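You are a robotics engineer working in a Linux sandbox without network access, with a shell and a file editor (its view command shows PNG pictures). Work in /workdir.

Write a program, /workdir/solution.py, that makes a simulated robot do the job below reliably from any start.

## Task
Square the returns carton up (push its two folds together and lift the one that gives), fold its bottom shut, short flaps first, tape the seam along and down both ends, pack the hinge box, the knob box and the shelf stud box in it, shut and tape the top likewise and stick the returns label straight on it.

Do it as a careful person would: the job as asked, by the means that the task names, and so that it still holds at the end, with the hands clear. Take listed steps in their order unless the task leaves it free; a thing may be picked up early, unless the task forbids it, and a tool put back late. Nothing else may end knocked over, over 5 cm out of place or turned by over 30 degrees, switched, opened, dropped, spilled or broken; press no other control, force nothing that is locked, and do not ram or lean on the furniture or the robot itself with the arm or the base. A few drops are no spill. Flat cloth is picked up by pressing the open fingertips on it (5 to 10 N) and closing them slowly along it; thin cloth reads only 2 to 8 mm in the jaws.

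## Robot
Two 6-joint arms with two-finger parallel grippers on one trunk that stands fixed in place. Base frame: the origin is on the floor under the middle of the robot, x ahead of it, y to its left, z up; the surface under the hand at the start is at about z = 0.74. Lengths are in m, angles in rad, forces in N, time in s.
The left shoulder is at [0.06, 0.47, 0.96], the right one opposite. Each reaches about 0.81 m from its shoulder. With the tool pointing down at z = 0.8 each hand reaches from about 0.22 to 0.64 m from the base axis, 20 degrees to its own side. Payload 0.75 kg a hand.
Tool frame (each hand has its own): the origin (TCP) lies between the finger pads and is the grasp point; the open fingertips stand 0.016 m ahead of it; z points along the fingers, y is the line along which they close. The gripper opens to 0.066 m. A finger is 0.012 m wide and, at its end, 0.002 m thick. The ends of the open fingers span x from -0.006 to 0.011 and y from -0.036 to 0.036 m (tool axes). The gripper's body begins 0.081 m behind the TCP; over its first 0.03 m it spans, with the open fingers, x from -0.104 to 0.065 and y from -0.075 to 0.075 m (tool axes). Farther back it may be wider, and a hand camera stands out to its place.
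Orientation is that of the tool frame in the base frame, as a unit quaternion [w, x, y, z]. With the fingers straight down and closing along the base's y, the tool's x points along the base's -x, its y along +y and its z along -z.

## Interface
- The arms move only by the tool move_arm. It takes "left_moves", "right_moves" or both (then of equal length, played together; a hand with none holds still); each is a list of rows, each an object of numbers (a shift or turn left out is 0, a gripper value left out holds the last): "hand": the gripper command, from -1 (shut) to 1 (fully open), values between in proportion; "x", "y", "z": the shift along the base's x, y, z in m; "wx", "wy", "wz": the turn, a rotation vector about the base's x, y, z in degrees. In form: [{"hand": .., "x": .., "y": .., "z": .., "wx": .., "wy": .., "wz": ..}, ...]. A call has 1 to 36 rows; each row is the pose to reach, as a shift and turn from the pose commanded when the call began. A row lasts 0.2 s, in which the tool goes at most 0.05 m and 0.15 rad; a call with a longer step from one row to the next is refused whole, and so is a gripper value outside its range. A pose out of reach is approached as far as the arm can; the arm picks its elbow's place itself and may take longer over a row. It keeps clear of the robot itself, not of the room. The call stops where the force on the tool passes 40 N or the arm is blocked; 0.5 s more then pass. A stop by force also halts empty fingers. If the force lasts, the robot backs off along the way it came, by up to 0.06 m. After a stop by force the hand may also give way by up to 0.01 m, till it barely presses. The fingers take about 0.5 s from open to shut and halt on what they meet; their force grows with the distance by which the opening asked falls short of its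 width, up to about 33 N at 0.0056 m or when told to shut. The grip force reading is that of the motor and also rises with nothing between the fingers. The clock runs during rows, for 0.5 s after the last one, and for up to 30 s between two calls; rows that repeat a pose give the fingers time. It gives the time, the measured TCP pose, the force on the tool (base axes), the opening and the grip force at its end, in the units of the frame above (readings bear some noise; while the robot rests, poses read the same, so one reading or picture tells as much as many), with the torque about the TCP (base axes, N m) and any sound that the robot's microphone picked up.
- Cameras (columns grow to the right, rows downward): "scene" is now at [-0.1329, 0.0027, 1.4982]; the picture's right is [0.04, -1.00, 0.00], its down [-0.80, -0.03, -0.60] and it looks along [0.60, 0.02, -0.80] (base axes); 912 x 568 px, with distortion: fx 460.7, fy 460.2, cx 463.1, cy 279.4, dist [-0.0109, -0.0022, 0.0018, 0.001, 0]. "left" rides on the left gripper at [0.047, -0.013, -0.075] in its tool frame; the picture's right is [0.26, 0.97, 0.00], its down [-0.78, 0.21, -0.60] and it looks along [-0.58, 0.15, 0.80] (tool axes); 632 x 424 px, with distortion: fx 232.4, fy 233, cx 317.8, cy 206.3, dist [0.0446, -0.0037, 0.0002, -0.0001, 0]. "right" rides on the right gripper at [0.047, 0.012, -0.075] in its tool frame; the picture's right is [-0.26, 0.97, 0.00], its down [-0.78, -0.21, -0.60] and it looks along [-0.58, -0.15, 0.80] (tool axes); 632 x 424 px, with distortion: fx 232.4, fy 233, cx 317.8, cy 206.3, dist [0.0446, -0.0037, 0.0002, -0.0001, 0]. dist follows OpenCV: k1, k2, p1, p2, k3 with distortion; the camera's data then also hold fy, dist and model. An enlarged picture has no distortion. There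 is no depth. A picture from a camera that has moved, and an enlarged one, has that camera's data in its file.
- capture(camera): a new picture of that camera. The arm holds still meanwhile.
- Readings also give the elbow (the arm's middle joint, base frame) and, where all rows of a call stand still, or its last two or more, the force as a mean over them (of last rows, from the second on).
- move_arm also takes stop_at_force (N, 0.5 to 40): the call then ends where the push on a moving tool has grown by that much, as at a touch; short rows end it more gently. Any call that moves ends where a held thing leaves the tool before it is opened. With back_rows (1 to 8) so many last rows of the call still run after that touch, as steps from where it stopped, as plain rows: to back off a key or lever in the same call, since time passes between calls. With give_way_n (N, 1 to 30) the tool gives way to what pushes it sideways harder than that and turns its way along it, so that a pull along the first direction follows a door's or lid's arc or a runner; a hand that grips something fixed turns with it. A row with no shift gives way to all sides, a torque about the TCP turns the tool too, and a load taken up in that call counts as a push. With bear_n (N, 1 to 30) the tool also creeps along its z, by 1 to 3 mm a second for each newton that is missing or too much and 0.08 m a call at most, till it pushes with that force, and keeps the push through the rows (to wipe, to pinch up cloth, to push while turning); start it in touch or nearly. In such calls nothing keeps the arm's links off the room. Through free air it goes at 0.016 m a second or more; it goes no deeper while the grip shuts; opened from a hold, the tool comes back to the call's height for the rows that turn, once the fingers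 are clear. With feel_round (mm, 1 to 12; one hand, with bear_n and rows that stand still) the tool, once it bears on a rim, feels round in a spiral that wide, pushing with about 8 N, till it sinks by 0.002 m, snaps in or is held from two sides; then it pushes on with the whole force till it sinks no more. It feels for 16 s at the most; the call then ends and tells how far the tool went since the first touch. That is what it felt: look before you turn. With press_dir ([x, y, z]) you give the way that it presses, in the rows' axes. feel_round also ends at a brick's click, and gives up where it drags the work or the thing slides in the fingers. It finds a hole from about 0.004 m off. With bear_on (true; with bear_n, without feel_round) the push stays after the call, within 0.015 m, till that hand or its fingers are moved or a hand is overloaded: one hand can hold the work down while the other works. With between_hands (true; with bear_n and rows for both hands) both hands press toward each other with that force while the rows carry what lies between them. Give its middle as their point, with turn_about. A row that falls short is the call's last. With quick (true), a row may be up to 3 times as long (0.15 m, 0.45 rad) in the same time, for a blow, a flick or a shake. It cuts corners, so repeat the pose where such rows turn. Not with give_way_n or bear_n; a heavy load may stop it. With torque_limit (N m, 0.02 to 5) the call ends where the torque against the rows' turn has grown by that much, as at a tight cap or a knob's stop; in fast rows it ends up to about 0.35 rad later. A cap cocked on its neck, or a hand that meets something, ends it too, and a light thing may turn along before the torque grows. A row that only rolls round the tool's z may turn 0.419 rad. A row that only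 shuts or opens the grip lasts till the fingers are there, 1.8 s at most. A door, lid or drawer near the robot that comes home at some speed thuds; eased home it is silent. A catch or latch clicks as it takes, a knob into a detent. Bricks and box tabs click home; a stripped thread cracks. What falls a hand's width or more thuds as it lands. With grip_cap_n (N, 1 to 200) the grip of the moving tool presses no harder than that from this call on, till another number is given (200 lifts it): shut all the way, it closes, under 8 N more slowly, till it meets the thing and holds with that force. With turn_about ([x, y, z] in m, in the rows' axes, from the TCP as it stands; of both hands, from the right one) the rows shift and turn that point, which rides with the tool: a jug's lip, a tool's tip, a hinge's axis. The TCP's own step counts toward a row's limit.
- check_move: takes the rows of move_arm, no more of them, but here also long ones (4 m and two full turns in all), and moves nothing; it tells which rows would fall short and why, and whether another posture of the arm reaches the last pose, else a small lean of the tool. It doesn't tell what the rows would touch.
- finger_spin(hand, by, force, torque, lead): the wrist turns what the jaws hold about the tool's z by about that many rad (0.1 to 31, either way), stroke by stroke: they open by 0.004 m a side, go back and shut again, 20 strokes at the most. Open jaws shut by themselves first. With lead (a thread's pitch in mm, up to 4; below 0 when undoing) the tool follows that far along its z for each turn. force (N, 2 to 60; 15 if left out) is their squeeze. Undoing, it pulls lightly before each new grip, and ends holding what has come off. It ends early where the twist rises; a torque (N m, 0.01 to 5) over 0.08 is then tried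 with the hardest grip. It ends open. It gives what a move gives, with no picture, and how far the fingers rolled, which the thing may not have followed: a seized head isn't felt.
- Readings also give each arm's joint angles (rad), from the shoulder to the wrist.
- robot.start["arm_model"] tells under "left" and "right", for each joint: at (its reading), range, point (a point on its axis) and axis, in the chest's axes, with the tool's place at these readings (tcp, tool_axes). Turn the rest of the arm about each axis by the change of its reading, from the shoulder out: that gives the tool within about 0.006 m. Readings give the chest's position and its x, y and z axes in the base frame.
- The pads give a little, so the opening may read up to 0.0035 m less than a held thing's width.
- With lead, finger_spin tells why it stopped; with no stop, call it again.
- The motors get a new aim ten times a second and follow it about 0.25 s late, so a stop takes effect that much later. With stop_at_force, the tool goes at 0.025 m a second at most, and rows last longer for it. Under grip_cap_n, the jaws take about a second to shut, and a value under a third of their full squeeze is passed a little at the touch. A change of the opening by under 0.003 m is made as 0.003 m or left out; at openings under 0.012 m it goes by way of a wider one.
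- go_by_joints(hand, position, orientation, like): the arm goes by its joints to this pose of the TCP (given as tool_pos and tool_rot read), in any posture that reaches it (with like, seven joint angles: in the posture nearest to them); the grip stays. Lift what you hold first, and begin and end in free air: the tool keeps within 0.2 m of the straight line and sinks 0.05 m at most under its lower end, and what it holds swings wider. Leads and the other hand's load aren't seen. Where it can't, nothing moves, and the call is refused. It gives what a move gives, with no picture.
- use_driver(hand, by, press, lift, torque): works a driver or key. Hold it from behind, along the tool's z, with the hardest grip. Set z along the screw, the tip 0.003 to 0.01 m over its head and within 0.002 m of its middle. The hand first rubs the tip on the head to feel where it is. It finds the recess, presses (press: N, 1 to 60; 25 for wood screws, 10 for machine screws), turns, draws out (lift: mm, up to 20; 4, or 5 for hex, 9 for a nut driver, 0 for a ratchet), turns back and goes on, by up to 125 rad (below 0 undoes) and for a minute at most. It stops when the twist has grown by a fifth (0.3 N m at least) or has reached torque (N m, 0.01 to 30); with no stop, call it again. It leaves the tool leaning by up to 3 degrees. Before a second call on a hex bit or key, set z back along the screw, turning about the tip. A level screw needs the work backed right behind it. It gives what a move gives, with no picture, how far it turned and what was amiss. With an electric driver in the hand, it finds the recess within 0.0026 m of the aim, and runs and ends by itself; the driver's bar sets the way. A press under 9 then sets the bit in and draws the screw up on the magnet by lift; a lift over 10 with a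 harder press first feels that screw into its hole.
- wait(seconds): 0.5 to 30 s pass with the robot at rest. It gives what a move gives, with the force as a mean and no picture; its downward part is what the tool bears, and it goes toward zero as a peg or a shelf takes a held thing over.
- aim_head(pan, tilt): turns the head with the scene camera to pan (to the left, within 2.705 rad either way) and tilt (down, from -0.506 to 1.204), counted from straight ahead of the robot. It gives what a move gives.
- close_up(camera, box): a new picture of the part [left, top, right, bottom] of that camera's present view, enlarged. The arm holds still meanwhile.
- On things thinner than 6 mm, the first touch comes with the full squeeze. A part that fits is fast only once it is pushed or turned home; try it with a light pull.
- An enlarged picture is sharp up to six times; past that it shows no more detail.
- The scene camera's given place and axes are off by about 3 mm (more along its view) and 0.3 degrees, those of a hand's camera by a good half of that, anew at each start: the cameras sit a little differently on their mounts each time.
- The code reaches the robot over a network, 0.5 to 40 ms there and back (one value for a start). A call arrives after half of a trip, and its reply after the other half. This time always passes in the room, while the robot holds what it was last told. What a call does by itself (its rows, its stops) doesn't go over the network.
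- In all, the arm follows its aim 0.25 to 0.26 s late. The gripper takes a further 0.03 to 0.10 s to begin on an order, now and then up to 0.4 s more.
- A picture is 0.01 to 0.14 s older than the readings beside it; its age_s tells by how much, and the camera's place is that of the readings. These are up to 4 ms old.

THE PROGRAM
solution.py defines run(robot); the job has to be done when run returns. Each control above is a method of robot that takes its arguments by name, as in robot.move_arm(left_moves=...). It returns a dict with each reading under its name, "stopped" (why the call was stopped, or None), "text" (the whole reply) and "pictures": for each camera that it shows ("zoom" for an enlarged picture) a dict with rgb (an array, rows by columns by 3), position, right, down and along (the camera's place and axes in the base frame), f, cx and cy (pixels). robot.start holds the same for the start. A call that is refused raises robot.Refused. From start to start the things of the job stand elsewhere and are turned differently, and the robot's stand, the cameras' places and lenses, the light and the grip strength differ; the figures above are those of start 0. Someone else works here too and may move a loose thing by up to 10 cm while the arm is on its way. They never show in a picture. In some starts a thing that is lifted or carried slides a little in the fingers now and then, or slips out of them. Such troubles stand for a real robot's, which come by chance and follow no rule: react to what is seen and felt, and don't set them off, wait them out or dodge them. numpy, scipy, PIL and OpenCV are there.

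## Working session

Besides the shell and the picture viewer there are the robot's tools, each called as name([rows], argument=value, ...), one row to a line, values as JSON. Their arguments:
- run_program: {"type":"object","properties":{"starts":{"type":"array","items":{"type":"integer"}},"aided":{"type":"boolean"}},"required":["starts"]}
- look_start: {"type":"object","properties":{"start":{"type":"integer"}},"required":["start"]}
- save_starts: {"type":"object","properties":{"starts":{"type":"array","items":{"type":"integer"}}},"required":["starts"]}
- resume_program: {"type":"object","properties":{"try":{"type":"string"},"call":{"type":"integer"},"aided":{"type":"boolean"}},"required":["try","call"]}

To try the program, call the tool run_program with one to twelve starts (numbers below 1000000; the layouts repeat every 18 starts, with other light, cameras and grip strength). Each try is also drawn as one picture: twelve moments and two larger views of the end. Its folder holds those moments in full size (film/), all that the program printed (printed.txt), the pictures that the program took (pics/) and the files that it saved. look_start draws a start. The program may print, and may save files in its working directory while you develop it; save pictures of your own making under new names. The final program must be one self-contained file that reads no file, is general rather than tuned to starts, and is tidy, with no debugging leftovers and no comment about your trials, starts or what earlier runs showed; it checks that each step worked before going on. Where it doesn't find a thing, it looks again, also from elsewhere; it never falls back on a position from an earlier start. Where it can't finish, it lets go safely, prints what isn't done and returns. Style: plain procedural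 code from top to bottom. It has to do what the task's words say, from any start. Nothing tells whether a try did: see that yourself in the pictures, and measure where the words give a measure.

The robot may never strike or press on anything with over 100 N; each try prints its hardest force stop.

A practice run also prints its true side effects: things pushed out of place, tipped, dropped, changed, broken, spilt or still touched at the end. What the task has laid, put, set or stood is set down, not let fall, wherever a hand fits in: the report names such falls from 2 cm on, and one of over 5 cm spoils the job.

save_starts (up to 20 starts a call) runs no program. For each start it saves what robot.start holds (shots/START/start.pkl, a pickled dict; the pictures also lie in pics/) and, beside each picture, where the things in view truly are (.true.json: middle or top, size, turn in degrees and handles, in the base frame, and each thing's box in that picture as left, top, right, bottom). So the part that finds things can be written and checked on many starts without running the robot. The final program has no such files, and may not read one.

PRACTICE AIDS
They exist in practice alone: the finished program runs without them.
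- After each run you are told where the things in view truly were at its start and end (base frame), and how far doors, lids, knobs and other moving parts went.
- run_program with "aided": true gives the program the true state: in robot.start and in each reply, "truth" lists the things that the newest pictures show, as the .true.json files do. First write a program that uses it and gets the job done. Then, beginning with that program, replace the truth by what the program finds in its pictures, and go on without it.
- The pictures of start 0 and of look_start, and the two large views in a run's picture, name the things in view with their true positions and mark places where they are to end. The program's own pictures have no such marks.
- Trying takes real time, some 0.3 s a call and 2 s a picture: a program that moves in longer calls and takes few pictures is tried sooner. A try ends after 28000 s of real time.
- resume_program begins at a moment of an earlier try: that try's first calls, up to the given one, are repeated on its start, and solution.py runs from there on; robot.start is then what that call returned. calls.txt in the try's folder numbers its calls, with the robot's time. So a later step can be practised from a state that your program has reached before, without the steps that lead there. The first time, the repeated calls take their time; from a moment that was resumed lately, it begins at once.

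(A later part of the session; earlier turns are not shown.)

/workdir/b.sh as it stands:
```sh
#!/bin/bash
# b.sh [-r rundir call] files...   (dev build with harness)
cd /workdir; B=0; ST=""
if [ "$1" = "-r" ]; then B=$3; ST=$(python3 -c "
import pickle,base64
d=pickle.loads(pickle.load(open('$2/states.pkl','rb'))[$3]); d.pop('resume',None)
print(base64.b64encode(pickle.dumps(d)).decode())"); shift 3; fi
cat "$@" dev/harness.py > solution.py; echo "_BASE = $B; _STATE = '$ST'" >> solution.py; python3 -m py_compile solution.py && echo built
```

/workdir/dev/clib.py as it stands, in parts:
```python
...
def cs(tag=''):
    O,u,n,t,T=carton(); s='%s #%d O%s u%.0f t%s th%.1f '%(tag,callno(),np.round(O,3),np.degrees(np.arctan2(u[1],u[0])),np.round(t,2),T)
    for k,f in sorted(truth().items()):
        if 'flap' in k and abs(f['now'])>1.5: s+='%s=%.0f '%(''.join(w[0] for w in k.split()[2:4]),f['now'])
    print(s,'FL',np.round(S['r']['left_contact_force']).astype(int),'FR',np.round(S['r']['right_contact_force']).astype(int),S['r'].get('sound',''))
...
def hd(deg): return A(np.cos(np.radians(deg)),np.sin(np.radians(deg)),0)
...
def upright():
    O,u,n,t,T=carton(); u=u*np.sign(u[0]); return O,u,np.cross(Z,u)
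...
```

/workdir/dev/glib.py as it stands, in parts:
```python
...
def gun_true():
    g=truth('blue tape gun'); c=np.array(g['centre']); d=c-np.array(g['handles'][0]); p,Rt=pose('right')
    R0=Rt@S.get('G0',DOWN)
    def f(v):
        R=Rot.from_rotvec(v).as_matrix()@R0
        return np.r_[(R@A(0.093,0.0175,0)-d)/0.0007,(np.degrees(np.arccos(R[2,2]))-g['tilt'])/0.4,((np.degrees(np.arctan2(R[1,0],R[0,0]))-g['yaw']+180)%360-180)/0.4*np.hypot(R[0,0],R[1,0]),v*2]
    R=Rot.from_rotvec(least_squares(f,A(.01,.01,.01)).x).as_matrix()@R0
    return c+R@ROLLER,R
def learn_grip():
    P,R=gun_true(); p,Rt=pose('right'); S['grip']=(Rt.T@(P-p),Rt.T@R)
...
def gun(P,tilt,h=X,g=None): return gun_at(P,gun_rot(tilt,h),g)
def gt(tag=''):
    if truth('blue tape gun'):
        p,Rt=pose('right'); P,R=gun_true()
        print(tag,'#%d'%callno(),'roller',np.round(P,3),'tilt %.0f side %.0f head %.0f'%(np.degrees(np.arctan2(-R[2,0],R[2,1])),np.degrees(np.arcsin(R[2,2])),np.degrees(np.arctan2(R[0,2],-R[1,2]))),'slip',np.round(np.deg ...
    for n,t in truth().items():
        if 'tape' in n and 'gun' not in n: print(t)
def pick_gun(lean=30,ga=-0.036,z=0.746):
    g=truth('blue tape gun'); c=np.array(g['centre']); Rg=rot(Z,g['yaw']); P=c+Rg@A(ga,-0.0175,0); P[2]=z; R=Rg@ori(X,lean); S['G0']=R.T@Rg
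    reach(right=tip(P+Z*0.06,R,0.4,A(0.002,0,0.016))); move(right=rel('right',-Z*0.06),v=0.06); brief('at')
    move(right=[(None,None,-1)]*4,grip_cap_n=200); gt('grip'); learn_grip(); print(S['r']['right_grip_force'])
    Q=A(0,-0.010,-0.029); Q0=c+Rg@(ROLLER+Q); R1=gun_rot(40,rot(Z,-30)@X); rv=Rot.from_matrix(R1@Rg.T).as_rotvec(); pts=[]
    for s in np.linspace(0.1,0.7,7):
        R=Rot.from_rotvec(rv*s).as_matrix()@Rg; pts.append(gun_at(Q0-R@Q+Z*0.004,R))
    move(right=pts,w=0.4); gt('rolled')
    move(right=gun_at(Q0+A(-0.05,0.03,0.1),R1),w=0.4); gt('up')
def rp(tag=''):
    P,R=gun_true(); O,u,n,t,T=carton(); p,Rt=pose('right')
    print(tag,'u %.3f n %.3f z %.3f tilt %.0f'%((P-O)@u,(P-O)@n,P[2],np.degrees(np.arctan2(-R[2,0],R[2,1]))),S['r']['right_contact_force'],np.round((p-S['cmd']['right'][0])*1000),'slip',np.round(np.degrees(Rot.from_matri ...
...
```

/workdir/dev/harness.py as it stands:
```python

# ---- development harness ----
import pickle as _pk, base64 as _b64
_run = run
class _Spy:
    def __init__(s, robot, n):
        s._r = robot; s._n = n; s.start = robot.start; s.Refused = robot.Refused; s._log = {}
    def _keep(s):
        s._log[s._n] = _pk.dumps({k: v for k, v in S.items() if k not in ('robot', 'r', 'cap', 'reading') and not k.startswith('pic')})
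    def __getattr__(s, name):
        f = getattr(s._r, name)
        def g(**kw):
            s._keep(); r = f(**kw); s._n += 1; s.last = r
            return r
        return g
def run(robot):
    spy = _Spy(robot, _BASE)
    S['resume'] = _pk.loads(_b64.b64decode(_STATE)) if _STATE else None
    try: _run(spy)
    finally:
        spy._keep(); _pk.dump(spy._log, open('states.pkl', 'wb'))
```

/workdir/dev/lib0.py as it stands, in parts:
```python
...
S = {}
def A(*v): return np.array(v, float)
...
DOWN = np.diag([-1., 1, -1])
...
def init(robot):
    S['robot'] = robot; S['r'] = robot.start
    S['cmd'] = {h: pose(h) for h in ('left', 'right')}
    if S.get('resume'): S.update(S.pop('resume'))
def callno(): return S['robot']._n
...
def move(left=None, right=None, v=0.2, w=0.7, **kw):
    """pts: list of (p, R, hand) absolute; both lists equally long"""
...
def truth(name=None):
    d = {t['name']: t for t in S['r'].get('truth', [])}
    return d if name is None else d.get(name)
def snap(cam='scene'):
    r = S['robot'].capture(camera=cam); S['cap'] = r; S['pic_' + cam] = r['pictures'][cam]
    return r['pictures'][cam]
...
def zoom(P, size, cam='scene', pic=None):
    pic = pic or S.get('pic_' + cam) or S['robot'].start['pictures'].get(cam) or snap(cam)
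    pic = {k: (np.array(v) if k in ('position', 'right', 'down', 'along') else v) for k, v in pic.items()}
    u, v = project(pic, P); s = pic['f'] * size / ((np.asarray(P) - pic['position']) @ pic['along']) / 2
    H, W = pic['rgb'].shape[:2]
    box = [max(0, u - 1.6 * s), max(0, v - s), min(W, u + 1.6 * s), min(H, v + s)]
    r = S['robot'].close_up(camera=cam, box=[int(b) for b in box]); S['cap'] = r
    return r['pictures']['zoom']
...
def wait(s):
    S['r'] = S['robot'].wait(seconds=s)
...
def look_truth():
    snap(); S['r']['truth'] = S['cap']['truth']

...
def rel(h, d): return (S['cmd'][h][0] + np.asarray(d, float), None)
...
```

View /workdir/m.png

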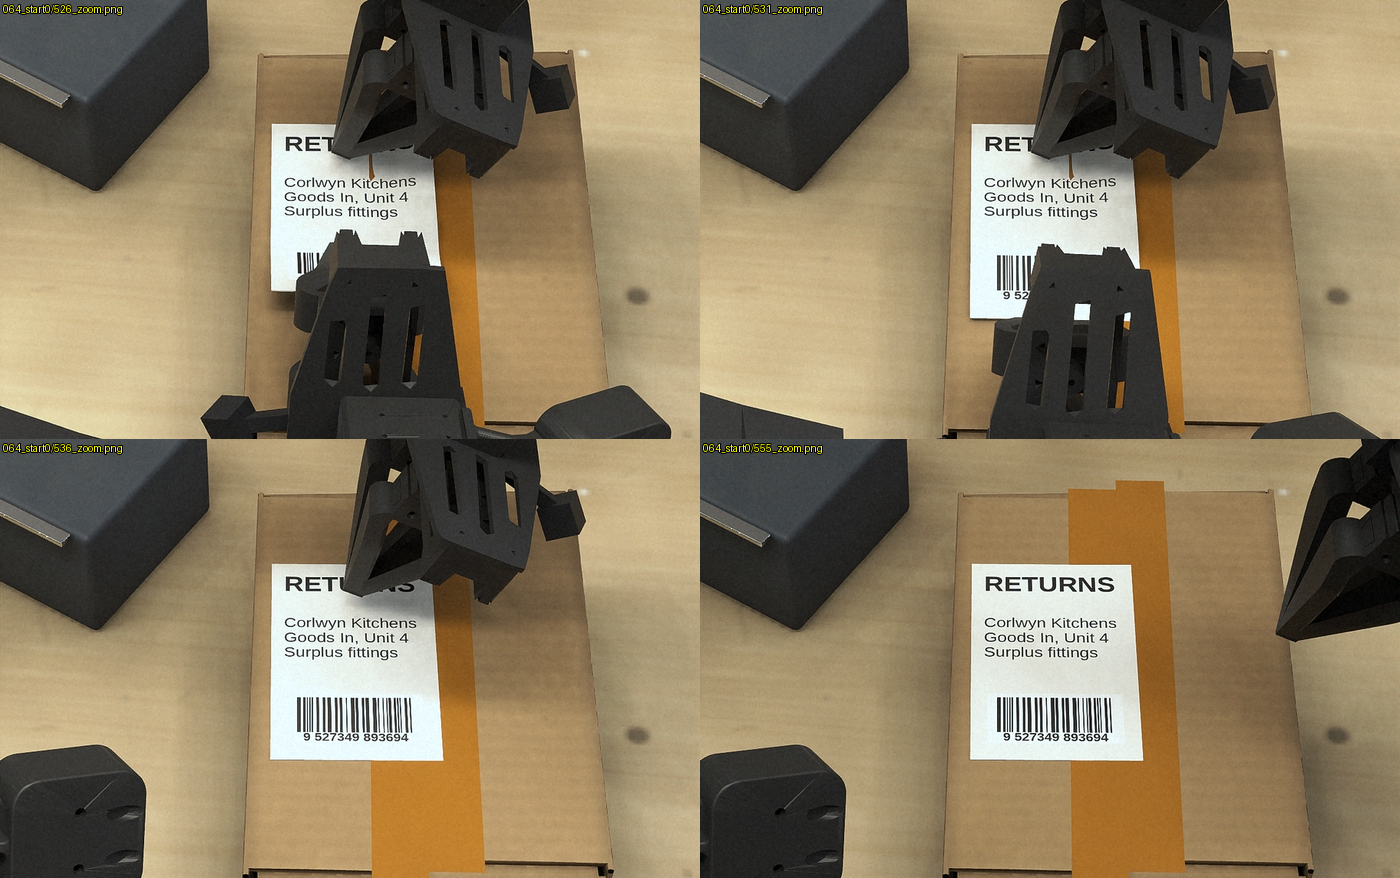

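```bash
cd /workdir && cat tools/ortho0.py; rm -f m.png; python3 tools/ortho0.py; ls -la *.png; ls shots/0 shots/0/pics
```

```text
import pickle,sys,numpy as np,cv2
exec(open('/workdir/tools/ortho.py').read().split('res=')[0])
res=0.004
X,Y=np.meshgrid(np.arange(0.92,0.04,-res),np.arange(0.68,-0.84,-res),indexing='ij')
P=np.stack([X,Y,0*X+0.74],-1); ims=[]
for k in range(18):
    p=pickle.load(open(f'/workdir/shots/{k}/start.pkl','rb'))['pictures']['scene']
    u,v=proj(p,P); im=cv2.remap(p['rgb'],u.astype('f'),v.astype('f'),cv2.INTER_LINEAR)[...,::-1].copy()
    px=lambda x,y:(int((0.68-y)/res),int((0.92-x)/res))
    for x in np.arange(0.1,0.9,0.1):
        for y in np.arange(-0.8,0.61,0.1): cv2.circle(im,px(x,y),2 if abs(y)<.01 or abs(x-.4)<.01 else 1,(255,0,0),-1)
    cv2.putText(im,str(k),(5,20),0,0.6,(0,255,255),2); ims.append(im)
while len(ims)%5: ims.append(ims[0]*0)
cv2.imwrite('/workdir/m.png',np.vstack([np.hstack(ims[i:i+5]) for i in range(0,len(ims),5)]))
-rw-r--r-- 1 agent agent 2322179 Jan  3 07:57 m.png
-rw-r--r-- 1 agent agent 2954190 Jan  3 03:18 m2.png
shots/0:
pics
start.pkl

shots/0/pics:
000_left.json
000_left.png
000_left.true.json
000_right.json
000_right.png
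000_right.true.json
000_scene.json
000_scene.png
000_scene.true.json
```

View /workdir/m.png

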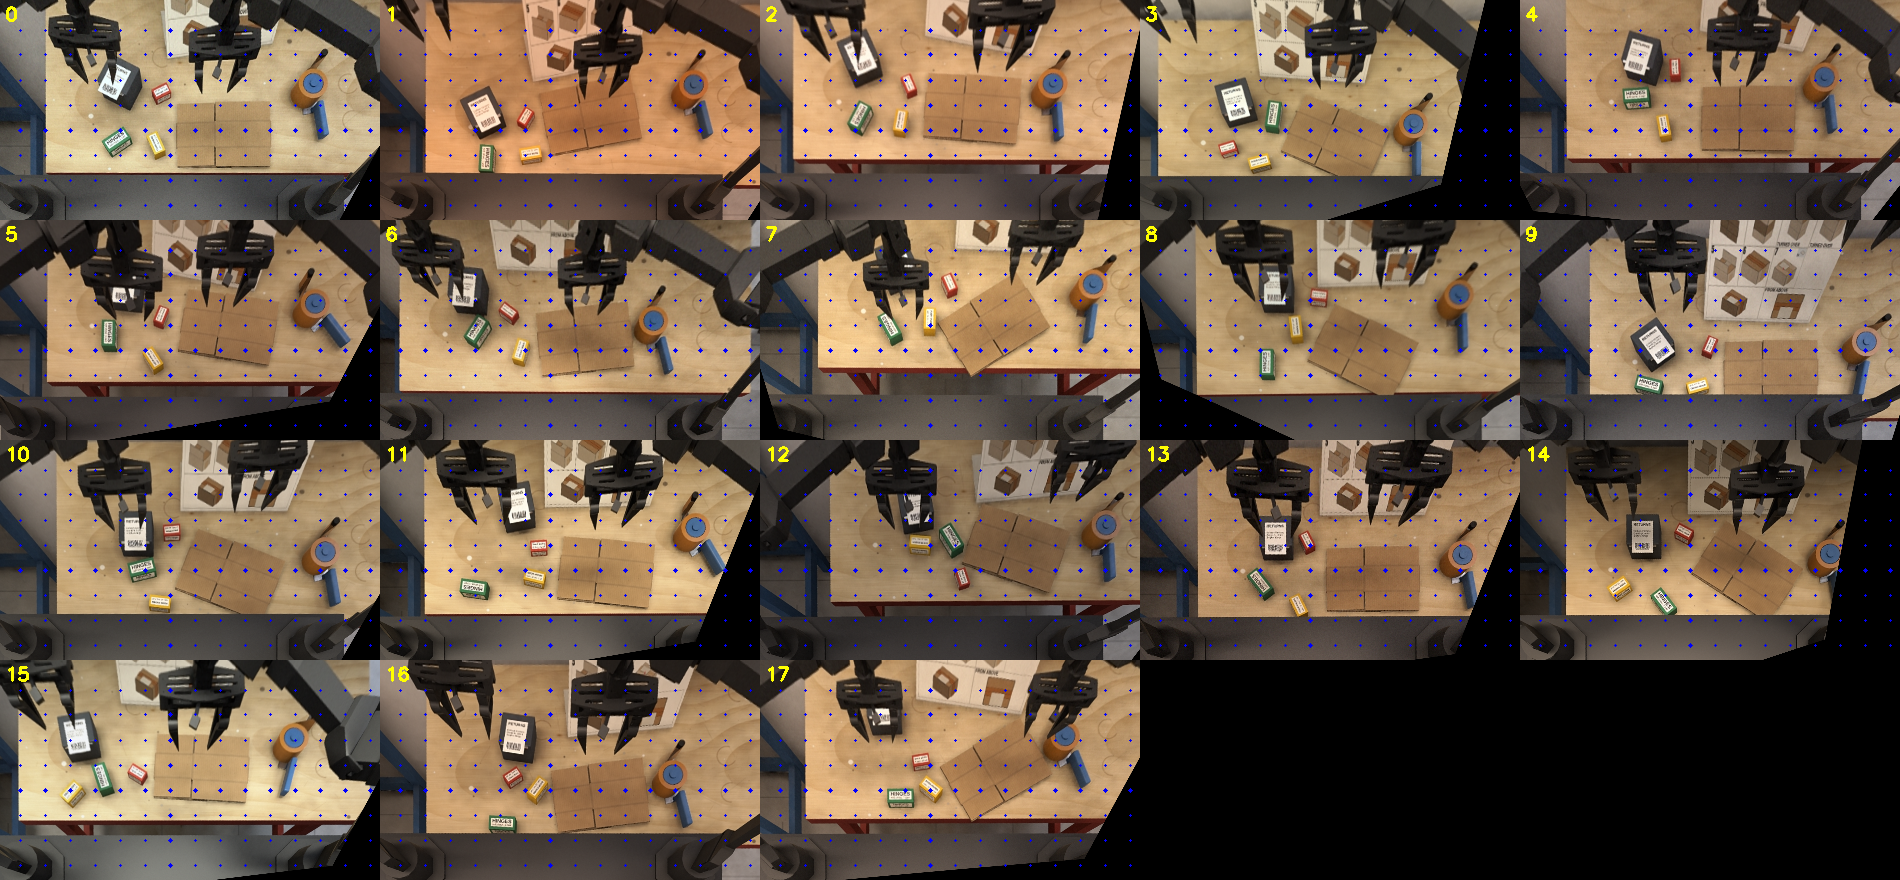

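```bash
cd /workdir && cat > dev/e43.py <<'E'
def run(robot):
    init(robot); S['r']=robot.aim_head(pan=-0.4,tilt=0.9)
    move(left=(A(0.3,0.35,1.0),DOWN),right=(A(0.3,-0.3,1.05),DOWN)); look_truth()
    g=truth('blue tape gun')
    import io,contextlib
    try:
        with contextlib.redirect_stdout(io.StringIO()): pick_gun(0,-0.046)
        print('grip',S['r']['right_grip_force'],S['r']['right_opening']); gt('up'); t0=S['r']['t']
        a=gun(A(0.52,-0.35,0.84),50,hd(-10)); b=gun(A(0.45,-0.1,0.86),50,hd(0))
        for k in range(12):
            r=move(right=[a,b][k%2]) ; wait(1.5)
            if S['r']['right_opening']<0.01:
                look_truth(); print('lost after',S['r']['t']-t0,r['stopped'],truth('blue tape gun')); return
        look_truth(); gt('kept %.0f s'%(S['r']['t']-t0))
    except RuntimeError as e: print(e)
E
./b.sh dev/lib0.py dev/clib.py dev/glib.py dev/e43.py
```

```text
built
```

run_program(starts=[1,2,3,7,9,12], aided=true)

```text
start 1: the program ran to its end; ended at 64 s after 34 calls; force stops 0; side effects: rt gun is still touched; picture: runs/065_start1/film.png
truly, at the start (base frame, m): returns carton middle [0.434, -0.083, 0.742], turned -79.0 degrees; hinge box middle [0.262, 0.247, 0.759], turned 177.0 degrees; returns carton inside top [0.39, -0.092, 0.818], turned -79.0 degrees; knob box middle [0.282, 0.078, 0.759], turned 100.0 degrees; shelf stud box middle [0.428, 0.098, 0.754], turned -31.0 degrees; returns label middle [0.401, 0.24, 0.815], turned -64.0 degrees; returns carton left bottom flap middle [0.344, -0.065, 0.748], turned to 0.0 degrees (shut 90.0, open 0.0); returns carton front bottom flap middle [0.347, -0.1, 0.742], turned to 0.0 degrees (shut 90.0, open 0.0); returns carton left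 wall middle [0.427, -0.049, 0.748], turned to 2.0 degrees (shut 90.0, open 0.0); returns carton back bottom flap middle [0.375, -0.247, 0.751], turned to 0.0 degrees (shut 90.0, open 0.0); label feeder middle [0.424, 0.252, 0.777], turned -64.0 degrees; returns carton back wall middle [0.462, -0.23, 0.751], turned to 178.0 degrees (shut 90.0, open 0.0); returns carton left top flap middle [0.511, -0.032, 0.748], turned to 0.0 degrees (shut 90.0, open 0.0); returns carton front top flap middle [0.521, -0.066, 0.742], turned to 0.0 degrees (shut 90.0, open 0.0); returns carton back top flap middle [0.55, -0.213, 0.751], turned to 0.0 degrees (shut 90.0, open 0.0); leaflet middle [0.72, -0.114, 0.873], turned -78.0 degrees
truly, at the end (base frame, m): returns carton middle [0.434, -0.083, 0.742], turned -79.0 degrees; hinge box middle [0.262, 0.247, 0.759], turned 177.0 degrees; returns carton inside top [0.39, -0.092, 0.818], turned -79.0 degrees; knob box middle [0.282, 0.078, 0.759], turned 100.0 degrees; shelf stud box middle [0.428, 0.098, 0.754], turned -31.0 degrees; returns label middle [0.401, 0.24, 0.815], turned -64.0 degrees; blue tape gun middle [0.401, -0.102, 1.0], turned 3.0 degrees; returns carton left bottom flap middle [0.344, -0.065, 0.748], turned to 0.0 degrees (shut 90.0, open 0.0); label feeder middle [0.424, 0.252, 0.777], turned -64.0 degrees; returns carton front bottom flap middle [0.347, -0.1, 0.742], turned to 0.0 degrees (shut 90.0, open 0.0); returns carton left wall middle [0.427, -0.049, 0.748], turned to 2.0 degrees (shut 90.0, open 0.0); returns carton back bottom flap middle [0.375, -0.247, 0.751], turned to 0.0 degrees (shut 90.0, open 0.0); returns carton back wall middle [0.462, -0.23, 0.751], turned to 178.0 degrees (shut 90.0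, open 0.0); returns carton left top flap middle [0.511, -0.032, 0.748], turned to 0.0 degrees (shut 90.0, open 0.0); returns carton front top flap middle [0.521, -0.066, 0.742], turned to 0.0 degrees (shut 90.0, open 0.0); returns carton back top flap middle [0.55, -0.213, 0.751], turned to 0.0 degrees (shut 90.0, open 0.0)
truly, parts that move: returns carton left bottom flap turns from 90 (shut) to 0 (open) degrees: 0 at the start, 0 to 0 on the way, 0 at the end; returns carton front bottom flap turns from 90 (shut) to 0 (open) degrees: 0 at the start, 0 to 0 on the way, 0 at the end; returns carton left wall turns from 90 (shut) to 0 (open) degrees: 2 at the start, 2 to 2 on the way, 2 at the end; returns carton back bottom flap turns from 90 (shut) to 0 (open) degrees: 0 at the start, 0 to 0 on the way, 0 at the end; returns carton back wall turns from 90 (shut) to 0 (open) degrees: 178 at the start, 178 to 178 on the way, 178 at the end; returns carton left top flap turns from 90 (shut) to 0 (open) degrees: 0 at the start, 0 to 0 on the way, 0 at the end; returns carton front top flap turns from 90 (shut) to 0 (open) degrees: 0 at the start, 0 to 0 on the way, 0 at the end; returns carton back top flap turns from 90 (shut) to 0 (open) degrees: 0 at the start, 0 to 0 on the way, 0 at the end
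grip 32.7 0.0218
up #9 roller [ 0.61  -0.539  0.836] tilt 40 side -2 head -28 slip [-1.  5. -4.] F [3.3, -1.4, -6.1] 0.0218 
kept 48 s #34 roller [ 0.454 -0.096  0.86 ] tilt 50 side -2 head 1 slip [-1.  5. -4.] F [-2.4, -2.3, -3.6] 0.0218

start 2: the program ran to its end; ended at 63 s after 34 calls; force stops 0; side effects: rt gun is still touched; picture: runs/065_start2/film.png
truly, at the start (base frame, m): returns carton middle [0.482, -0.081, 0.742], turned -95.0 degrees; hinge box middle [0.424, 0.277, 0.759], turned 153.0 degrees; returns carton inside top [0.437, -0.078, 0.818], turned -95.0 degrees; knob box middle [0.405, 0.121, 0.759], turned -10.0 degrees; shelf stud box middle [0.553, 0.091, 0.754], turned 23.0 degrees; returns label middle [0.602, 0.258, 0.815], turned -66.0 degrees; returns carton back bottom flap middle [0.381, -0.223, 0.751], turned to 0.0 degrees (shut 90.0, open 0.0); returns carton front bottom flap middle [0.393, -0.074, 0.742], turned to 0.0 degrees (shut 90.0, open 0.0); returns carton left bottom flap middle [0.4, -0.039, 0.748], turned to 0.0 degrees (shut 90.0, open 0.0); returns carton back wall middle [0.469, -0.231, 0.751], turned to 178.0 degrees (shut 90.0, open 0.0); returns carton left wall middle [0.485, -0.046, 0.748], turned to 2.0 degrees (shut 90.0, open 0.0); label feeder middle [0.626, 0.268, 0.777], turned -66.0 degrees; returns carton back top flap middle [0.558, -0.238, 0.751], turned to 0.0 degrees (shut 90.0, open 0.0); returns carton left top flap middle [0.569, -0.053, 0.748], turned to 0.0 degrees (shut 90.0, open 0.0); returns carton front top flap middle [0.57, -0.088, 0.742], turned to 0.0 degrees (shut 90.0, open 0.0)
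truly, at the end (base frame, m): returns carton middle [0.482, -0.081, 0.742], turned -95.0 degrees; hinge box middle [0.424, 0.277, 0.759], turned 153.0 degrees; returns carton inside top [0.437, -0.078, 0.818], turned -95.0 degrees; knob box middle [0.405, 0.121, 0.759], turned -10.0 degrees; shelf stud box middle [0.553, 0.091, 0.754], turned 23.0 degrees; returns label middle [0.602, 0.258, 0.815], turned -66.0 degrees; blue tape gun middle [0.397, -0.102, 0.998], turned 4.0 degrees; returns carton front bottom flap middle [0.393, -0.074, 0.742], turned to 0.0 degrees (shut 90.0, open 0.0); returns carton left bottom flap middle [0.4, -0.039, 0.748], turned to 0.0 degrees (shut 90.0, open 0.0); returns carton back bottom flap middle [0.381, -0.223, 0.751], turned to 0.0 degrees (shut 90.0, open 0.0); returns carton left wall middle [0.485, -0.046, 0.748], turned to 2.0 degrees (shut 90.0, open 0.0); returns carton back wall middle [0.469, -0.231, 0.751], turned to 178.0 degrees (shut 90.0, open 0.0); returns carton left top flap middle [0.569, -0.053, 0.748], turned to 0.0 degrees (shut 90.0, open 0.0); returns carton back top flap middle [0.558, -0.238, 0.751], turned to 0.0 degrees (shut 90.0, open 0.0); label feeder middle [0.626, 0.268, 0.777], turned -66.0 degrees
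truly, parts that move: returns carton back bottom flap turns from 90 (shut) to 0 (open) degrees: 0 at the start, 0 to 0 on the way, 0 at the end; returns carton front bottom flap turns from 90 (shut) to 0 (open) degrees: 0 at the start, 0 to 0 on the way, 0 at the end; returns carton left bottom flap turns from 90 (shut) to 0 (open) degrees: 0 at the start, 0 to 0 on the way, 0 at the end; returns carton back wall turns from 90 (shut) to 0 (open) degrees: 178 at the start, 178 to 178 on the way, 178 at the end; returns carton left wall turns from 90 (shut) to 0 (open) degrees: 2 at the start, 2 to 2 on the way, 2 at the end; returns carton back top flap turns from 90 (shut) to 0 (open) degrees: 0 at the start, 0 to 0 on the way, 0 at the end; returns carton left top flap turns from 90 (shut) to 0 (open) degrees: 0 at the start, 0 to 0 on the way, 0 at the end; returns carton front top flap turns from 90 (shut) to 0 (open) degrees: 0 at the start, 0 to 0 on the way, 0 at the end
grip 20.8 0.0218
up #9 roller [ 0.594 -0.468  0.831] tilt 41 side -2 head -28 slip [-1.  5. -2.] F [4.1, -0.6, -7.4] 0.0218 
kept 46 s #34 roller [ 0.446 -0.096  0.856] tilt 51 side -2 head 1 slip [-0.  5. -1.] F [-3.8, -3.1, -3.6] 0.0218

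start 3: the program ran to its end; ended at 62 s after 34 calls; force stops 0; side effects: rt gun is still touched; picture: runs/065_start3/film.png
truly, at the start (base frame, m): returns carton middle [0.389, -0.041, 0.742], turned -114.0 degrees; hinge box middle [0.442, 0.133, 0.759], turned -9.0 degrees; returns carton inside top [0.348, -0.023, 0.818], turned -114.0 degrees; knob box middle [0.26, 0.187, 0.759], turned -75.0 degrees; shelf stud box middle [0.32, 0.311, 0.754], turned -73.0 degrees; returns label middle [0.451, 0.263, 0.815], turned -75.0 degrees; label feeder middle [0.476, 0.269, 0.777], turned -75.0 degrees; returns carton left wall middle [0.403, -0.008, 0.748], turned to 2.0 degrees (shut 90.0, open 0.0); returns carton left bottom flap middle [0.326, 0.026, 0.748], turned to 0.0 degrees (shut 90.0, open 0.0); returns carton front bottom flap middle [0.308, -0.005, 0.742], turned to 0.0 degrees (shut 90.0, open 0.0); returns carton back wall middle [0.329, -0.178, 0.751], turned to 178.0 degrees (shut 90.0, open 0.0); returns carton back bottom flap middle [0.247, -0.142, 0.751], turned to 0.0 degrees (shut 90.0, open 0.0); returns carton left top flap middle [0.481, -0.043, 0.748], turned to 0.0 degrees (shut 90.0, open 0.0); returns carton front top flap middle [0.47, -0.077, 0.742], turned to 0.0 degrees (shut 90.0, open 0.0); returns carton back top flap middle [0.41, -0.214, 0.751], turned to 0.0 degrees (shut 90.0, open 0.0); leaflet middle [0.702, -0.026, 0.873], turned -94.0 degrees
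truly, at the end (base frame, m): returns carton middle [0.389, -0.041, 0.742], turned -114.0 degrees; hinge box middle [0.442, 0.133, 0.759], turned -9.0 degrees; returns carton inside top [0.348, -0.023, 0.818], turned -114.0 degrees; knob box middle [0.26, 0.187, 0.759], turned -75.0 degrees; shelf stud box middle [0.32, 0.311, 0.754], turned -73.0 degrees; returns label middle [0.451, 0.263, 0.815], turned -75.0 degrees; blue tape gun middle [0.387, -0.094, 0.983], turned 6.0 degrees; returns carton back wall middle [0.329, -0.178, 0.751], turned to 178.0 degrees (shut 90.0, open 0.0); returns carton left wall middle [0.403, -0.008, 0.748], turned to 2.0 degrees (shut 90.0, open 0.0); returns carton back bottom flap middle [0.247, -0.142, 0.751], turned to 0.0 degrees (shut 90.0, open 0.0); returns carton front bottom flap middle [0.308, -0.005, 0.742], turned to 0.0 degrees (shut 90.0, open 0.0); returns carton left bottom flap middle [0.326, 0.026, 0.748], turned to 0.0 degrees (shut 90.0, open 0.0); returns carton back top flap middle [0.41, -0.214, 0.751], turned to 0.0 degrees (shut 90.0, open 0.0); returns carton front top flap middle [0.47, -0.077, 0.742], turned to 0.0 degrees (shut 90.0, open 0.0); returns carton left top flap middle [0.481, -0.043, 0.748], turned to 0.0 degrees (shut 90.0, open 0.0); label feeder middle [0.476, 0.269, 0.777], turned -75.0 degrees
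truly, parts that move: returns carton left wall turns from 90 (shut) to 0 (open) degrees: 2 at the start, 2 to 2 on the way, 2 at the end; returns carton left bottom flap turns from 90 (shut) to 0 (open) degrees: 0 at the start, 0 to 0 on the way, 0 at the end; returns carton front bottom flap turns from 90 (shut) to 0 (open) degrees: 0 at the start, 0 to 0 on the way, 0 at the end; returns carton back wall turns from 90 (shut) to 0 (open) degrees: 178 at the start, 178 to 178 on the way, 178 at the end; returns carton back bottom flap turns from 90 (shut) to 0 (open) degrees: 0 at the start, 0 to 0 on the way, 0 at the end; returns carton left top flap turns from 90 (shut) to 0 (open) degrees: 0 at the start, 0 to 0 on the way, 0 at the end; returns carton front top flap turns from 90 (shut) to 0 (open) degrees: 0 at the start, 0 to 0 on the way, 0 at the end; returns carton back top flap turns from 90 (shut) to 0 (open) degrees: 0 at the start, 0 to 0 on the way, 0 at the end
grip 23.8 0.0217
up #9 roller [ 0.439 -0.428  0.831] tilt 41 side 3 head -24 slip [ 7.  5. -1.] F [2.7, -1.2, -6.0] 0.0217 
kept 46 s #34 roller [ 0.437 -0.087  0.841] tilt 51 side -1 head 5 slip [ 3.  6. -2.] F [-2.7, -2.6, -3.6] 0.0217

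start 7: the program crashed; ended at 3 s after 3 calls; force stops 0; side effects: none; picture: runs/065_start7/film.png
truly, at the start (base frame, m): returns carton middle [0.456, -0.183, 0.742], turned -58.0 degrees; hinge box middle [0.47, 0.157, 0.759], turned 29.0 degrees; returns carton inside top [0.419, -0.207, 0.818], turned -58.0 degrees; knob box middle [0.495, 0.004, 0.759], turned 178.0 degrees; shelf stud box middle [0.642, -0.072, 0.754], turned 24.0 degrees; returns label middle [0.66, 0.116, 0.815], turned -66.0 degrees; returns carton front bottom flap middle [0.381, -0.231, 0.742], turned to 0.0 degrees (shut 90.0, open 0.0); returns carton left bottom flap middle [0.366, -0.199, 0.748], turned to 0.0 degrees (shut 90.0, open 0.0); returns carton left wall middle [0.438, -0.154, 0.748], turned to 2.0 degrees (shut 90.0, open 0.0); returns carton back bottom flap middle [0.461, -0.358, 0.751], turned to 0.0 degrees (shut 90.0, open 0.0); returns carton back wall middle [0.536, -0.31, 0.751], turned to 178.0 degrees (shut 90.0, open 0.0); returns carton left top flap middle [0.51, -0.108, 0.748], turned to 0.0 degrees (shut 90.0, open 0.0); returns carton front top flap middle [0.532, -0.136, 0.742], turned to 0.0 degrees (shut 90.0, open 0.0); returns carton back top flap middle [0.611, -0.263, 0.751], turned to 0.0 degrees (shut 90.0, open 0.0); label feeder middle [0.684, 0.127, 0.777], turned -66.0 degrees
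truly, at the end (base frame, m): returns carton middle [0.456, -0.183, 0.742], turned -58.0 degrees; hinge box middle [0.47, 0.157, 0.759], turned 29.0 degrees; returns carton inside top [0.419, -0.207, 0.818], turned -58.0 degrees; knob box middle [0.495, 0.004, 0.759], turned 178.0 degrees; shelf stud box middle [0.642, -0.072, 0.754], turned 24.0 degrees; returns label middle [0.66, 0.116, 0.815], turned -66.0 degrees; returns carton left bottom flap middle [0.366, -0.199, 0.748], turned to 0.0 degrees (shut 90.0, open 0.0); returns carton front bottom flap middle [0.381, -0.231, 0.742], turned to 0.0 degrees (shut 90.0, open 0.0); returns carton back bottom flap middle [0.461, -0.358, 0.751], turned to 0.0 degrees (shut 90.0, open 0.0); returns carton left wall middle [0.438, -0.154, 0.748], turned to 2.0 degrees (shut 90.0, open 0.0); returns carton back wall middle [0.536, -0.31, 0.751], turned to 178.0 degrees (shut 90.0, open 0.0); returns carton left top flap middle [0.51, -0.108, 0.748], turned to 0.0 degrees (shut 90.0, open 0.0); returns carton front top flap middle [0.532, -0.136, 0.742], turned to 0.0 degrees (shut 90.0, open 0.0); returns carton back top flap middle [0.611, -0.263, 0.751], turned to 0.0 degrees (shut 90.0, open 0.0)
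truly, parts that move: returns carton front bottom flap turns from 90 (shut) to 0 (open) degrees: 0 at the start, 0 to 0 on the way, 0 at the end; returns carton left bottom flap turns from 90 (shut) to 0 (open) degrees: 0 at the start, 0 to 0 on the way, 0 at the end; returns carton left wall turns from 90 (shut) to 0 (open) degrees: 2 at the start, 2 to 2 on the way, 2 at the end; returns carton back bottom flap turns from 90 (shut) to 0 (open) degrees: 0 at the start, 0 to 0 on the way, 0 at the end; returns carton back wall turns from 90 (shut) to 0 (open) degrees: 178 at the start, 178 to 178 on the way, 178 at the end; returns carton left top flap turns from 90 (shut) to 0 (open) degrees: 0 at the start, 0 to 0 on the way, 0 at the end; returns carton front top flap turns from 90 (shut) to 0 (open) degrees: 0 at the start, 0 to 0 on the way, 0 at the end; returns carton back top flap turns from 90 (shut) to 0 (open) degrees: 0 at the start, 0 to 0 on the way, 0 at the end
Traceback (most recent call last):
  File "solution.py", line 310, in run
    try: _run(spy)
         ~~~~^^^^^
  File "solution.py", line 283, in run
    with contextlib.redirect_stdout(io.StringIO()): pick_gun(0,-0.046)
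                                                    ~~~~~~~~^^^^^^^^^^
  File "solution.py", line 259, in pick_gun
    g=truth('blue tape gun'); c=np.array(g['centre']); Rg=rot(Z,g['yaw']); P=c+Rg@A(ga,-0.0175,0); P[2]=z; R=Rg@ori(X,lean); S['G0']=R.T@Rg
                                         ~^^^^^^^^^^
TypeError: 'NoneType' object is not subscriptable

start 9: the program crashed; ended at 4 s after 3 calls; force stops 0; side effects: none; picture: runs/065_start9/film.png
truly, at the start (base frame, m): returns carton middle [0.306, -0.247, 0.742], turned -90.0 degrees; hinge box middle [0.245, 0.158, 0.759], turned -104.0 degrees; returns carton inside top [0.262, -0.247, 0.818], turned -90.0 degrees; knob box middle [0.239, -0.03, 0.759], turned 106.0 degrees; shelf stud box middle [0.402, -0.079, 0.754], turned -24.0 degrees; returns label middle [0.365, 0.119, 0.815], turned -54.0 degrees; label feeder middle [0.386, 0.134, 0.777], turned -54.0 degrees; returns carton back top flap middle [0.395, -0.397, 0.751], turned to 0.0 degrees (shut 90.0, open 0.0); leaflet middle [0.609, -0.269, 0.873], turned -92.0 degrees; returns carton back wall middle [0.306, -0.397, 0.751], turned to 178.0 degrees (shut 90.0, open 0.0); returns carton front top flap middle [0.395, -0.247, 0.742], turned to 0.0 degrees (shut 90.0, open 0.0); returns carton left top flap middle [0.391, -0.212, 0.748], turned to 0.0 degrees (shut 90.0, open 0.0); returns carton back bottom flap middle [0.217, -0.397, 0.751], turned to 0.0 degrees (shut 90.0, open 0.0); returns carton left wall middle [0.307, -0.212, 0.748], turned to 2.0 degrees (shut 90.0, open 0.0); returns carton left bottom flap middle [0.222, -0.212, 0.748], turned to 0.0 degrees (shut 90.0, open 0.0); returns carton front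 bottom flap middle [0.218, -0.247, 0.742], turned to 0.0 degrees (shut 90.0, open 0.0)
truly, at the end (base frame, m): returns carton middle [0.306, -0.247, 0.742], turned -90.0 degrees; hinge box middle [0.245, 0.158, 0.759], turned -104.0 degrees; returns carton inside top [0.262, -0.247, 0.818], turned -90.0 degrees; knob box middle [0.239, -0.03, 0.759], turned 106.0 degrees; shelf stud box middle [0.402, -0.079, 0.754], turned -24.0 degrees; returns label middle [0.365, 0.119, 0.815], turned -54.0 degrees; returns carton back wall middle [0.306, -0.397, 0.751], turned to 178.0 degrees (shut 90.0, open 0.0); returns carton left wall middle [0.307, -0.212, 0.748], turned to 2.0 degrees (shut 90.0, open 0.0); returns carton front bottom flap middle [0.218, -0.247, 0.742], turned to 0.0 degrees (shut 90.0, open 0.0); returns carton back bottom flap middle [0.217, -0.397, 0.751], turned to 0.0 degrees (shut 90.0, open 0.0); returns carton front top flap middle [0.395, -0.247, 0.742], turned to 0.0 degrees (shut 90.0, open 0.0); returns carton left bottom flap middle [0.222, -0.212, 0.748], turned to 0.0 degrees (shut 90.0, open 0.0); returns carton back top flap middle [0.395, -0.397, 0.751], turned to 0.0 degrees (shut 90.0, open 0.0); label feeder middle [0.386, 0.134, 0.777], turned -54.0 degrees; returns carton left top flap middle [0.391, -0.212, 0.748], turned to 0.0 degrees (shut 90.0, open 0.0); leaflet middle [0.609, -0.269, 0.873], turned -92.0 degrees
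truly, parts that move: returns carton back top flap turns from 90 (shut) to 0 (open) degrees: 0 at the start, 0 to 0 on the way, 0 at the end; returns carton back wall turns from 90 (shut) to 0 (open) degrees: 178 at the start, 178 to 178 on the way, 178 at the end; returns carton front top flap turns from 90 (shut) to 0 (open) degrees: 0 at the start, 0 to 0 on the way, 0 at the end; returns carton left top flap turns from 90 (shut) to 0 (open) degrees: 0 at the start, 0 to 0 on the way, 0 at the end; returns carton back bottom flap turns from 90 (shut) to 0 (open) degrees: 0 at the start, 0 to 0 on the way, 0 at the end; returns carton left wall turns from 90 (shut) to 0 (open) degrees: 2 at the start, 2 to 2 on the way, 2 at the end; returns carton left bottom flap turns from 90 (shut) to 0 (open) degrees: 0 at the start, 0 to 0 on the way, 0 at the end; returns carton front bottom flap turns from 90 (shut) to 0 (open) degrees: 0 at the start, 0 to 0 on the way, 0 at the end
Traceback (most recent call last):
  File "solution.py", line 310, in run
    try: _run(spy)
         ~~~~^^^^^
  File "solution.py", line 283, in run
    with contextlib.redirect_stdout(io.StringIO()): pick_gun(0,-0.046)
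                                                    ~~~~~~~~^^^^^^^^^^
  File "solution.py", line 259, in pick_gun
    g=truth('blue tape gun'); c=np.array(g['centre']); Rg=rot(Z,g['yaw']); P=c+Rg@A(ga,-0.0175,0); P[2]=z; R=Rg@ori(X,lean); S['G0']=R.T@Rg
                                         ~^^^^^^^^^^
TypeError: 'NoneType' object is not subscriptable

start 12: the program crashed; ended at 3 s after 3 calls; force stops 0; side effects: none; picture: runs/065_start12/film.png
truly, at the start (base frame, m): hinge box middle [0.503, -0.082, 0.759], turned -149.0 degrees; returns carton inside top [0.468, -0.253, 0.818], turned -110.0 degrees; knob box middle [0.487, 0.038, 0.759], turned 85.0 degrees; shelf stud box middle [0.358, -0.124, 0.754], turned -162.0 degrees; returns label middle [0.578, 0.049, 0.815], turned -80.0 degrees; returns carton back bottom flap middle [0.376, -0.379, 0.751], turned to 0.0 degrees (shut 90.0, open 0.0); returns carton back wall middle [0.459, -0.409, 0.751], turned to 178.0 degrees (shut 90.0, open 0.0); returns carton right bottom flap middle [0.368, -0.414, 0.744], turned to -0.0 degrees (shut 90.0, open 0.0); returns carton front bottom flap middle [0.426, -0.238, 0.742], turned to 0.0 degrees (shut 90.0, open 0.0); returns carton left bottom flap middle [0.441, -0.206, 0.748], turned to 0.0 degrees (shut 90.0, open 0.0); returns carton back top flap middle [0.543, -0.439, 0.751], turned to 0.0 degrees (shut 90.0, open 0.0); returns carton left wall middle [0.521, -0.235, 0.748], turned to 2.0 degrees (shut 90.0, open 0.0); returns carton front top flap middle [0.593, -0.298, 0.742], turned to 0.0 degrees (shut 90.0, open 0.0); returns carton left top flap middle [0.601, -0.263, 0.748], turned to 0.0 degrees (shut 90.0,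 open 0.0); label feeder middle [0.604, 0.053, 0.777], turned -80.0 degrees; blue tape gun middle [0.494, -0.665, 0.769], turned 3.0 degrees
truly, at the end (base frame, m): hinge box middle [0.503, -0.082, 0.759], turned -149.0 degrees; returns carton inside top [0.468, -0.253, 0.818], turned -110.0 degrees; knob box middle [0.487, 0.038, 0.759], turned 85.0 degrees; shelf stud box middle [0.358, -0.124, 0.754], turned -162.0 degrees; returns label middle [0.578, 0.049, 0.815], turned -80.0 degrees; returns carton back bottom flap middle [0.376, -0.379, 0.751], turned to 0.0 degrees (shut 90.0, open 0.0); returns carton right bottom flap middle [0.368, -0.414, 0.744], turned to -0.0 degrees (shut 90.0, open 0.0); returns carton front bottom flap middle [0.426, -0.238, 0.742], turned to 0.0 degrees (shut 90.0, open 0.0); returns carton left bottom flap middle [0.441, -0.206, 0.748], turned to 0.0 degrees (shut 90.0, open 0.0); returns carton back wall middle [0.459, -0.409, 0.751], turned to 178.0 degrees (shut 90.0, open 0.0); returns carton left wall middle [0.521, -0.235, 0.748], turned to 2.0 degrees (shut 90.0, open 0.0); returns carton back top flap middle [0.543, -0.439, 0.751], turned to 0.0 degrees (shut 90.0, open 0.0); returns carton front top flap middle [0.593, -0.298, 0.742], turned to 0.0 degrees (shut 90.0, open 0.0); returns carton left top flap middle [0.601, -0.263, 0.748], turned to 0.0 degrees (shut 90.0, open 0.0)
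truly, parts that move: returns carton back bottom flap turns from 90 (shut) to 0 (open) degrees: 0 at the start, 0 to 0 on the way, 0 at the end; returns carton back wall turns from 90 (shut) to 0 (open) degrees: 178 at the start, 178 to 178 on the way, 178 at the end; returns carton right bottom flap turns from 90 (shut) to 0 (open) degrees: -0 at the start, -0 to -0 on the way, -0 at the end; returns carton front bottom flap turns from 90 (shut) to 0 (open) degrees: 0 at the start, 0 to 0 on the way, 0 at the end; returns carton left bottom flap turns from 90 (shut) to 0 (open) degrees: 0 at the start, 0 to 0 on the way, 0 at the end; returns carton back top flap turns from 90 (shut) to 0 (open) degrees: 0 at the start, 0 to 0 on the way, 0 at the end; returns carton left wall turns from 90 (shut) to 0 (open) degrees: 2 at the start, 2 to 2 on the way, 2 at the end; returns carton front top flap turns from 90 (shut) to 0 (open) degrees: 0 at the start, 0 to 0 on the way, 0 at the end
Traceback (most recent call last):
  File "solution.py", line 310, in run
    try: _run(spy)
         ~~~~^^^^^
  File "solution.py", line 283, in run
    with contextlib.redirect_stdout(io.StringIO()): pick_gun(0,-0.046)
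                                                    ~~~~~~~~^^^^^^^^^^
  File "solution.py", line 259, in pick_gun
    g=truth('blue tape gun'); c=np.array(g['centre']); Rg=rot(Z,g['yaw']); P=c+Rg@A(ga,-0.0175,0); P[2]=z; R=Rg@ori(X,lean); S['G0']=R.T@Rg
                                         ~^^^^^^^^^^
TypeError: 'NoneType' object is not subscriptable
```

```bash
cd /workdir; ls -la --time-style=full-iso runs/06[5-9]*/film.png runs/07*/film.png | cut -c30-
```

```text
669 1970-01-01 00:00:00.000000000 +0000 runs/065_start1/film.png
048 1970-01-01 00:00:00.000000000 +0000 runs/065_start12/film.png
018 1970-01-01 00:00:00.000000000 +0000 runs/065_start2/film.png
872 1970-01-01 00:00:00.000000000 +0000 runs/065_start3/film.png
178 1970-01-01 00:00:00.000000000 +0000 runs/065_start7/film.png
294 1970-01-01 00:00:00.000000000 +0000 runs/065_start9/film.pngls: cannot access 'runs/07*/film.png': No such file or directory
```

```bash
cd /workdir
sed -i "s/move(right=\[(None,None,-1)\]\*4,grip_cap_n=200); gt('grip')/move(right=[(None,None,-1)]*7,grip_cap_n=S.get('gcap',200)); gt('grip')/" dev/glib.py
cat > dev/e44.py <<'E'
def centre(P,tilt,u,n=2):
    for i in range(n):
        look_truth(); learn_grip(); move(right=gun(P,tilt,u)); Q,R=gun_true()
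        if np.linalg.norm(Q-P)<0.003: break
        c,Rc=S['cmd']['right']; move(right=(c+P-Q,None))
def run(robot):
    init(robot); S['r']=robot.aim_head(pan=-0.4,tilt=0.9); S['gcap']=20
    move(right=(A(0.33,-0.3,1.0),DOWN)); look_truth()
    pick_gun(0,-0.046)
    S['r']=robot.aim_head(pan=-0.1,tilt=0.9); look_truth()
    O,u,n=upright(); top=O[2]+0.055; C=A(O[0],O[1],top)
    move(right=[gun(A(0.5,-0.25,0.9),55,hd(-15)),gun(C+u*0.10+Z*0.05,58,u)]); centre(C+u*0.10+Z*0.03,58,u); rp('pre')
    move(right=rel('right',-Z*0.05),v=0.04); rp('press')
    move(right=rel('right',-u*0.07),v=0.04); rp('pull')
    move(left=rel('left',Z*0.025)); move(left=rel('left',n*0.066)); move(left=rel('left',-Z*0.05),v=0.05); cs()
    O,u,n=upright(); C=A(O[0],O[1],top); near=C-u*0.1135; h=u
    move(right=[gun(C+Z*0.05,45,h),gun(near-u*0.03+Z*0.05,38,h)]); look_truth(); learn_grip(); print('state',callno())
    for over in (0.015,0.025,0.035,0.05):
        move(right=gun(near-u*0.03-Z*0.004,38,h),v=0.08); rp('free')
        move(right=gun(near+u*(over-0.012)-Z*0.008,38,h),v=0.04); rp('in %.3f'%over)
        move(right=gun(near+u*(over-0.012)-Z*0.035,38,h),v=0.03); rp('down')
        move(right=[gun(near-u*0.03-Z*0.03,38,h),gun(near-u*0.03+Z*0.05-n*0.05,42,h),gun(near+u*0.03+Z*0.06-n*0.12,45,h)],v=0.1); zoom(near,0.1,pic=snap())
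        move(right=gun(near-u*0.03+Z*0.05,38,h))
E
./b.sh -r runs/057_start0 362 dev/lib0.py dev/clib.py dev/glib.py dev/e44.py
```

```text
built
```

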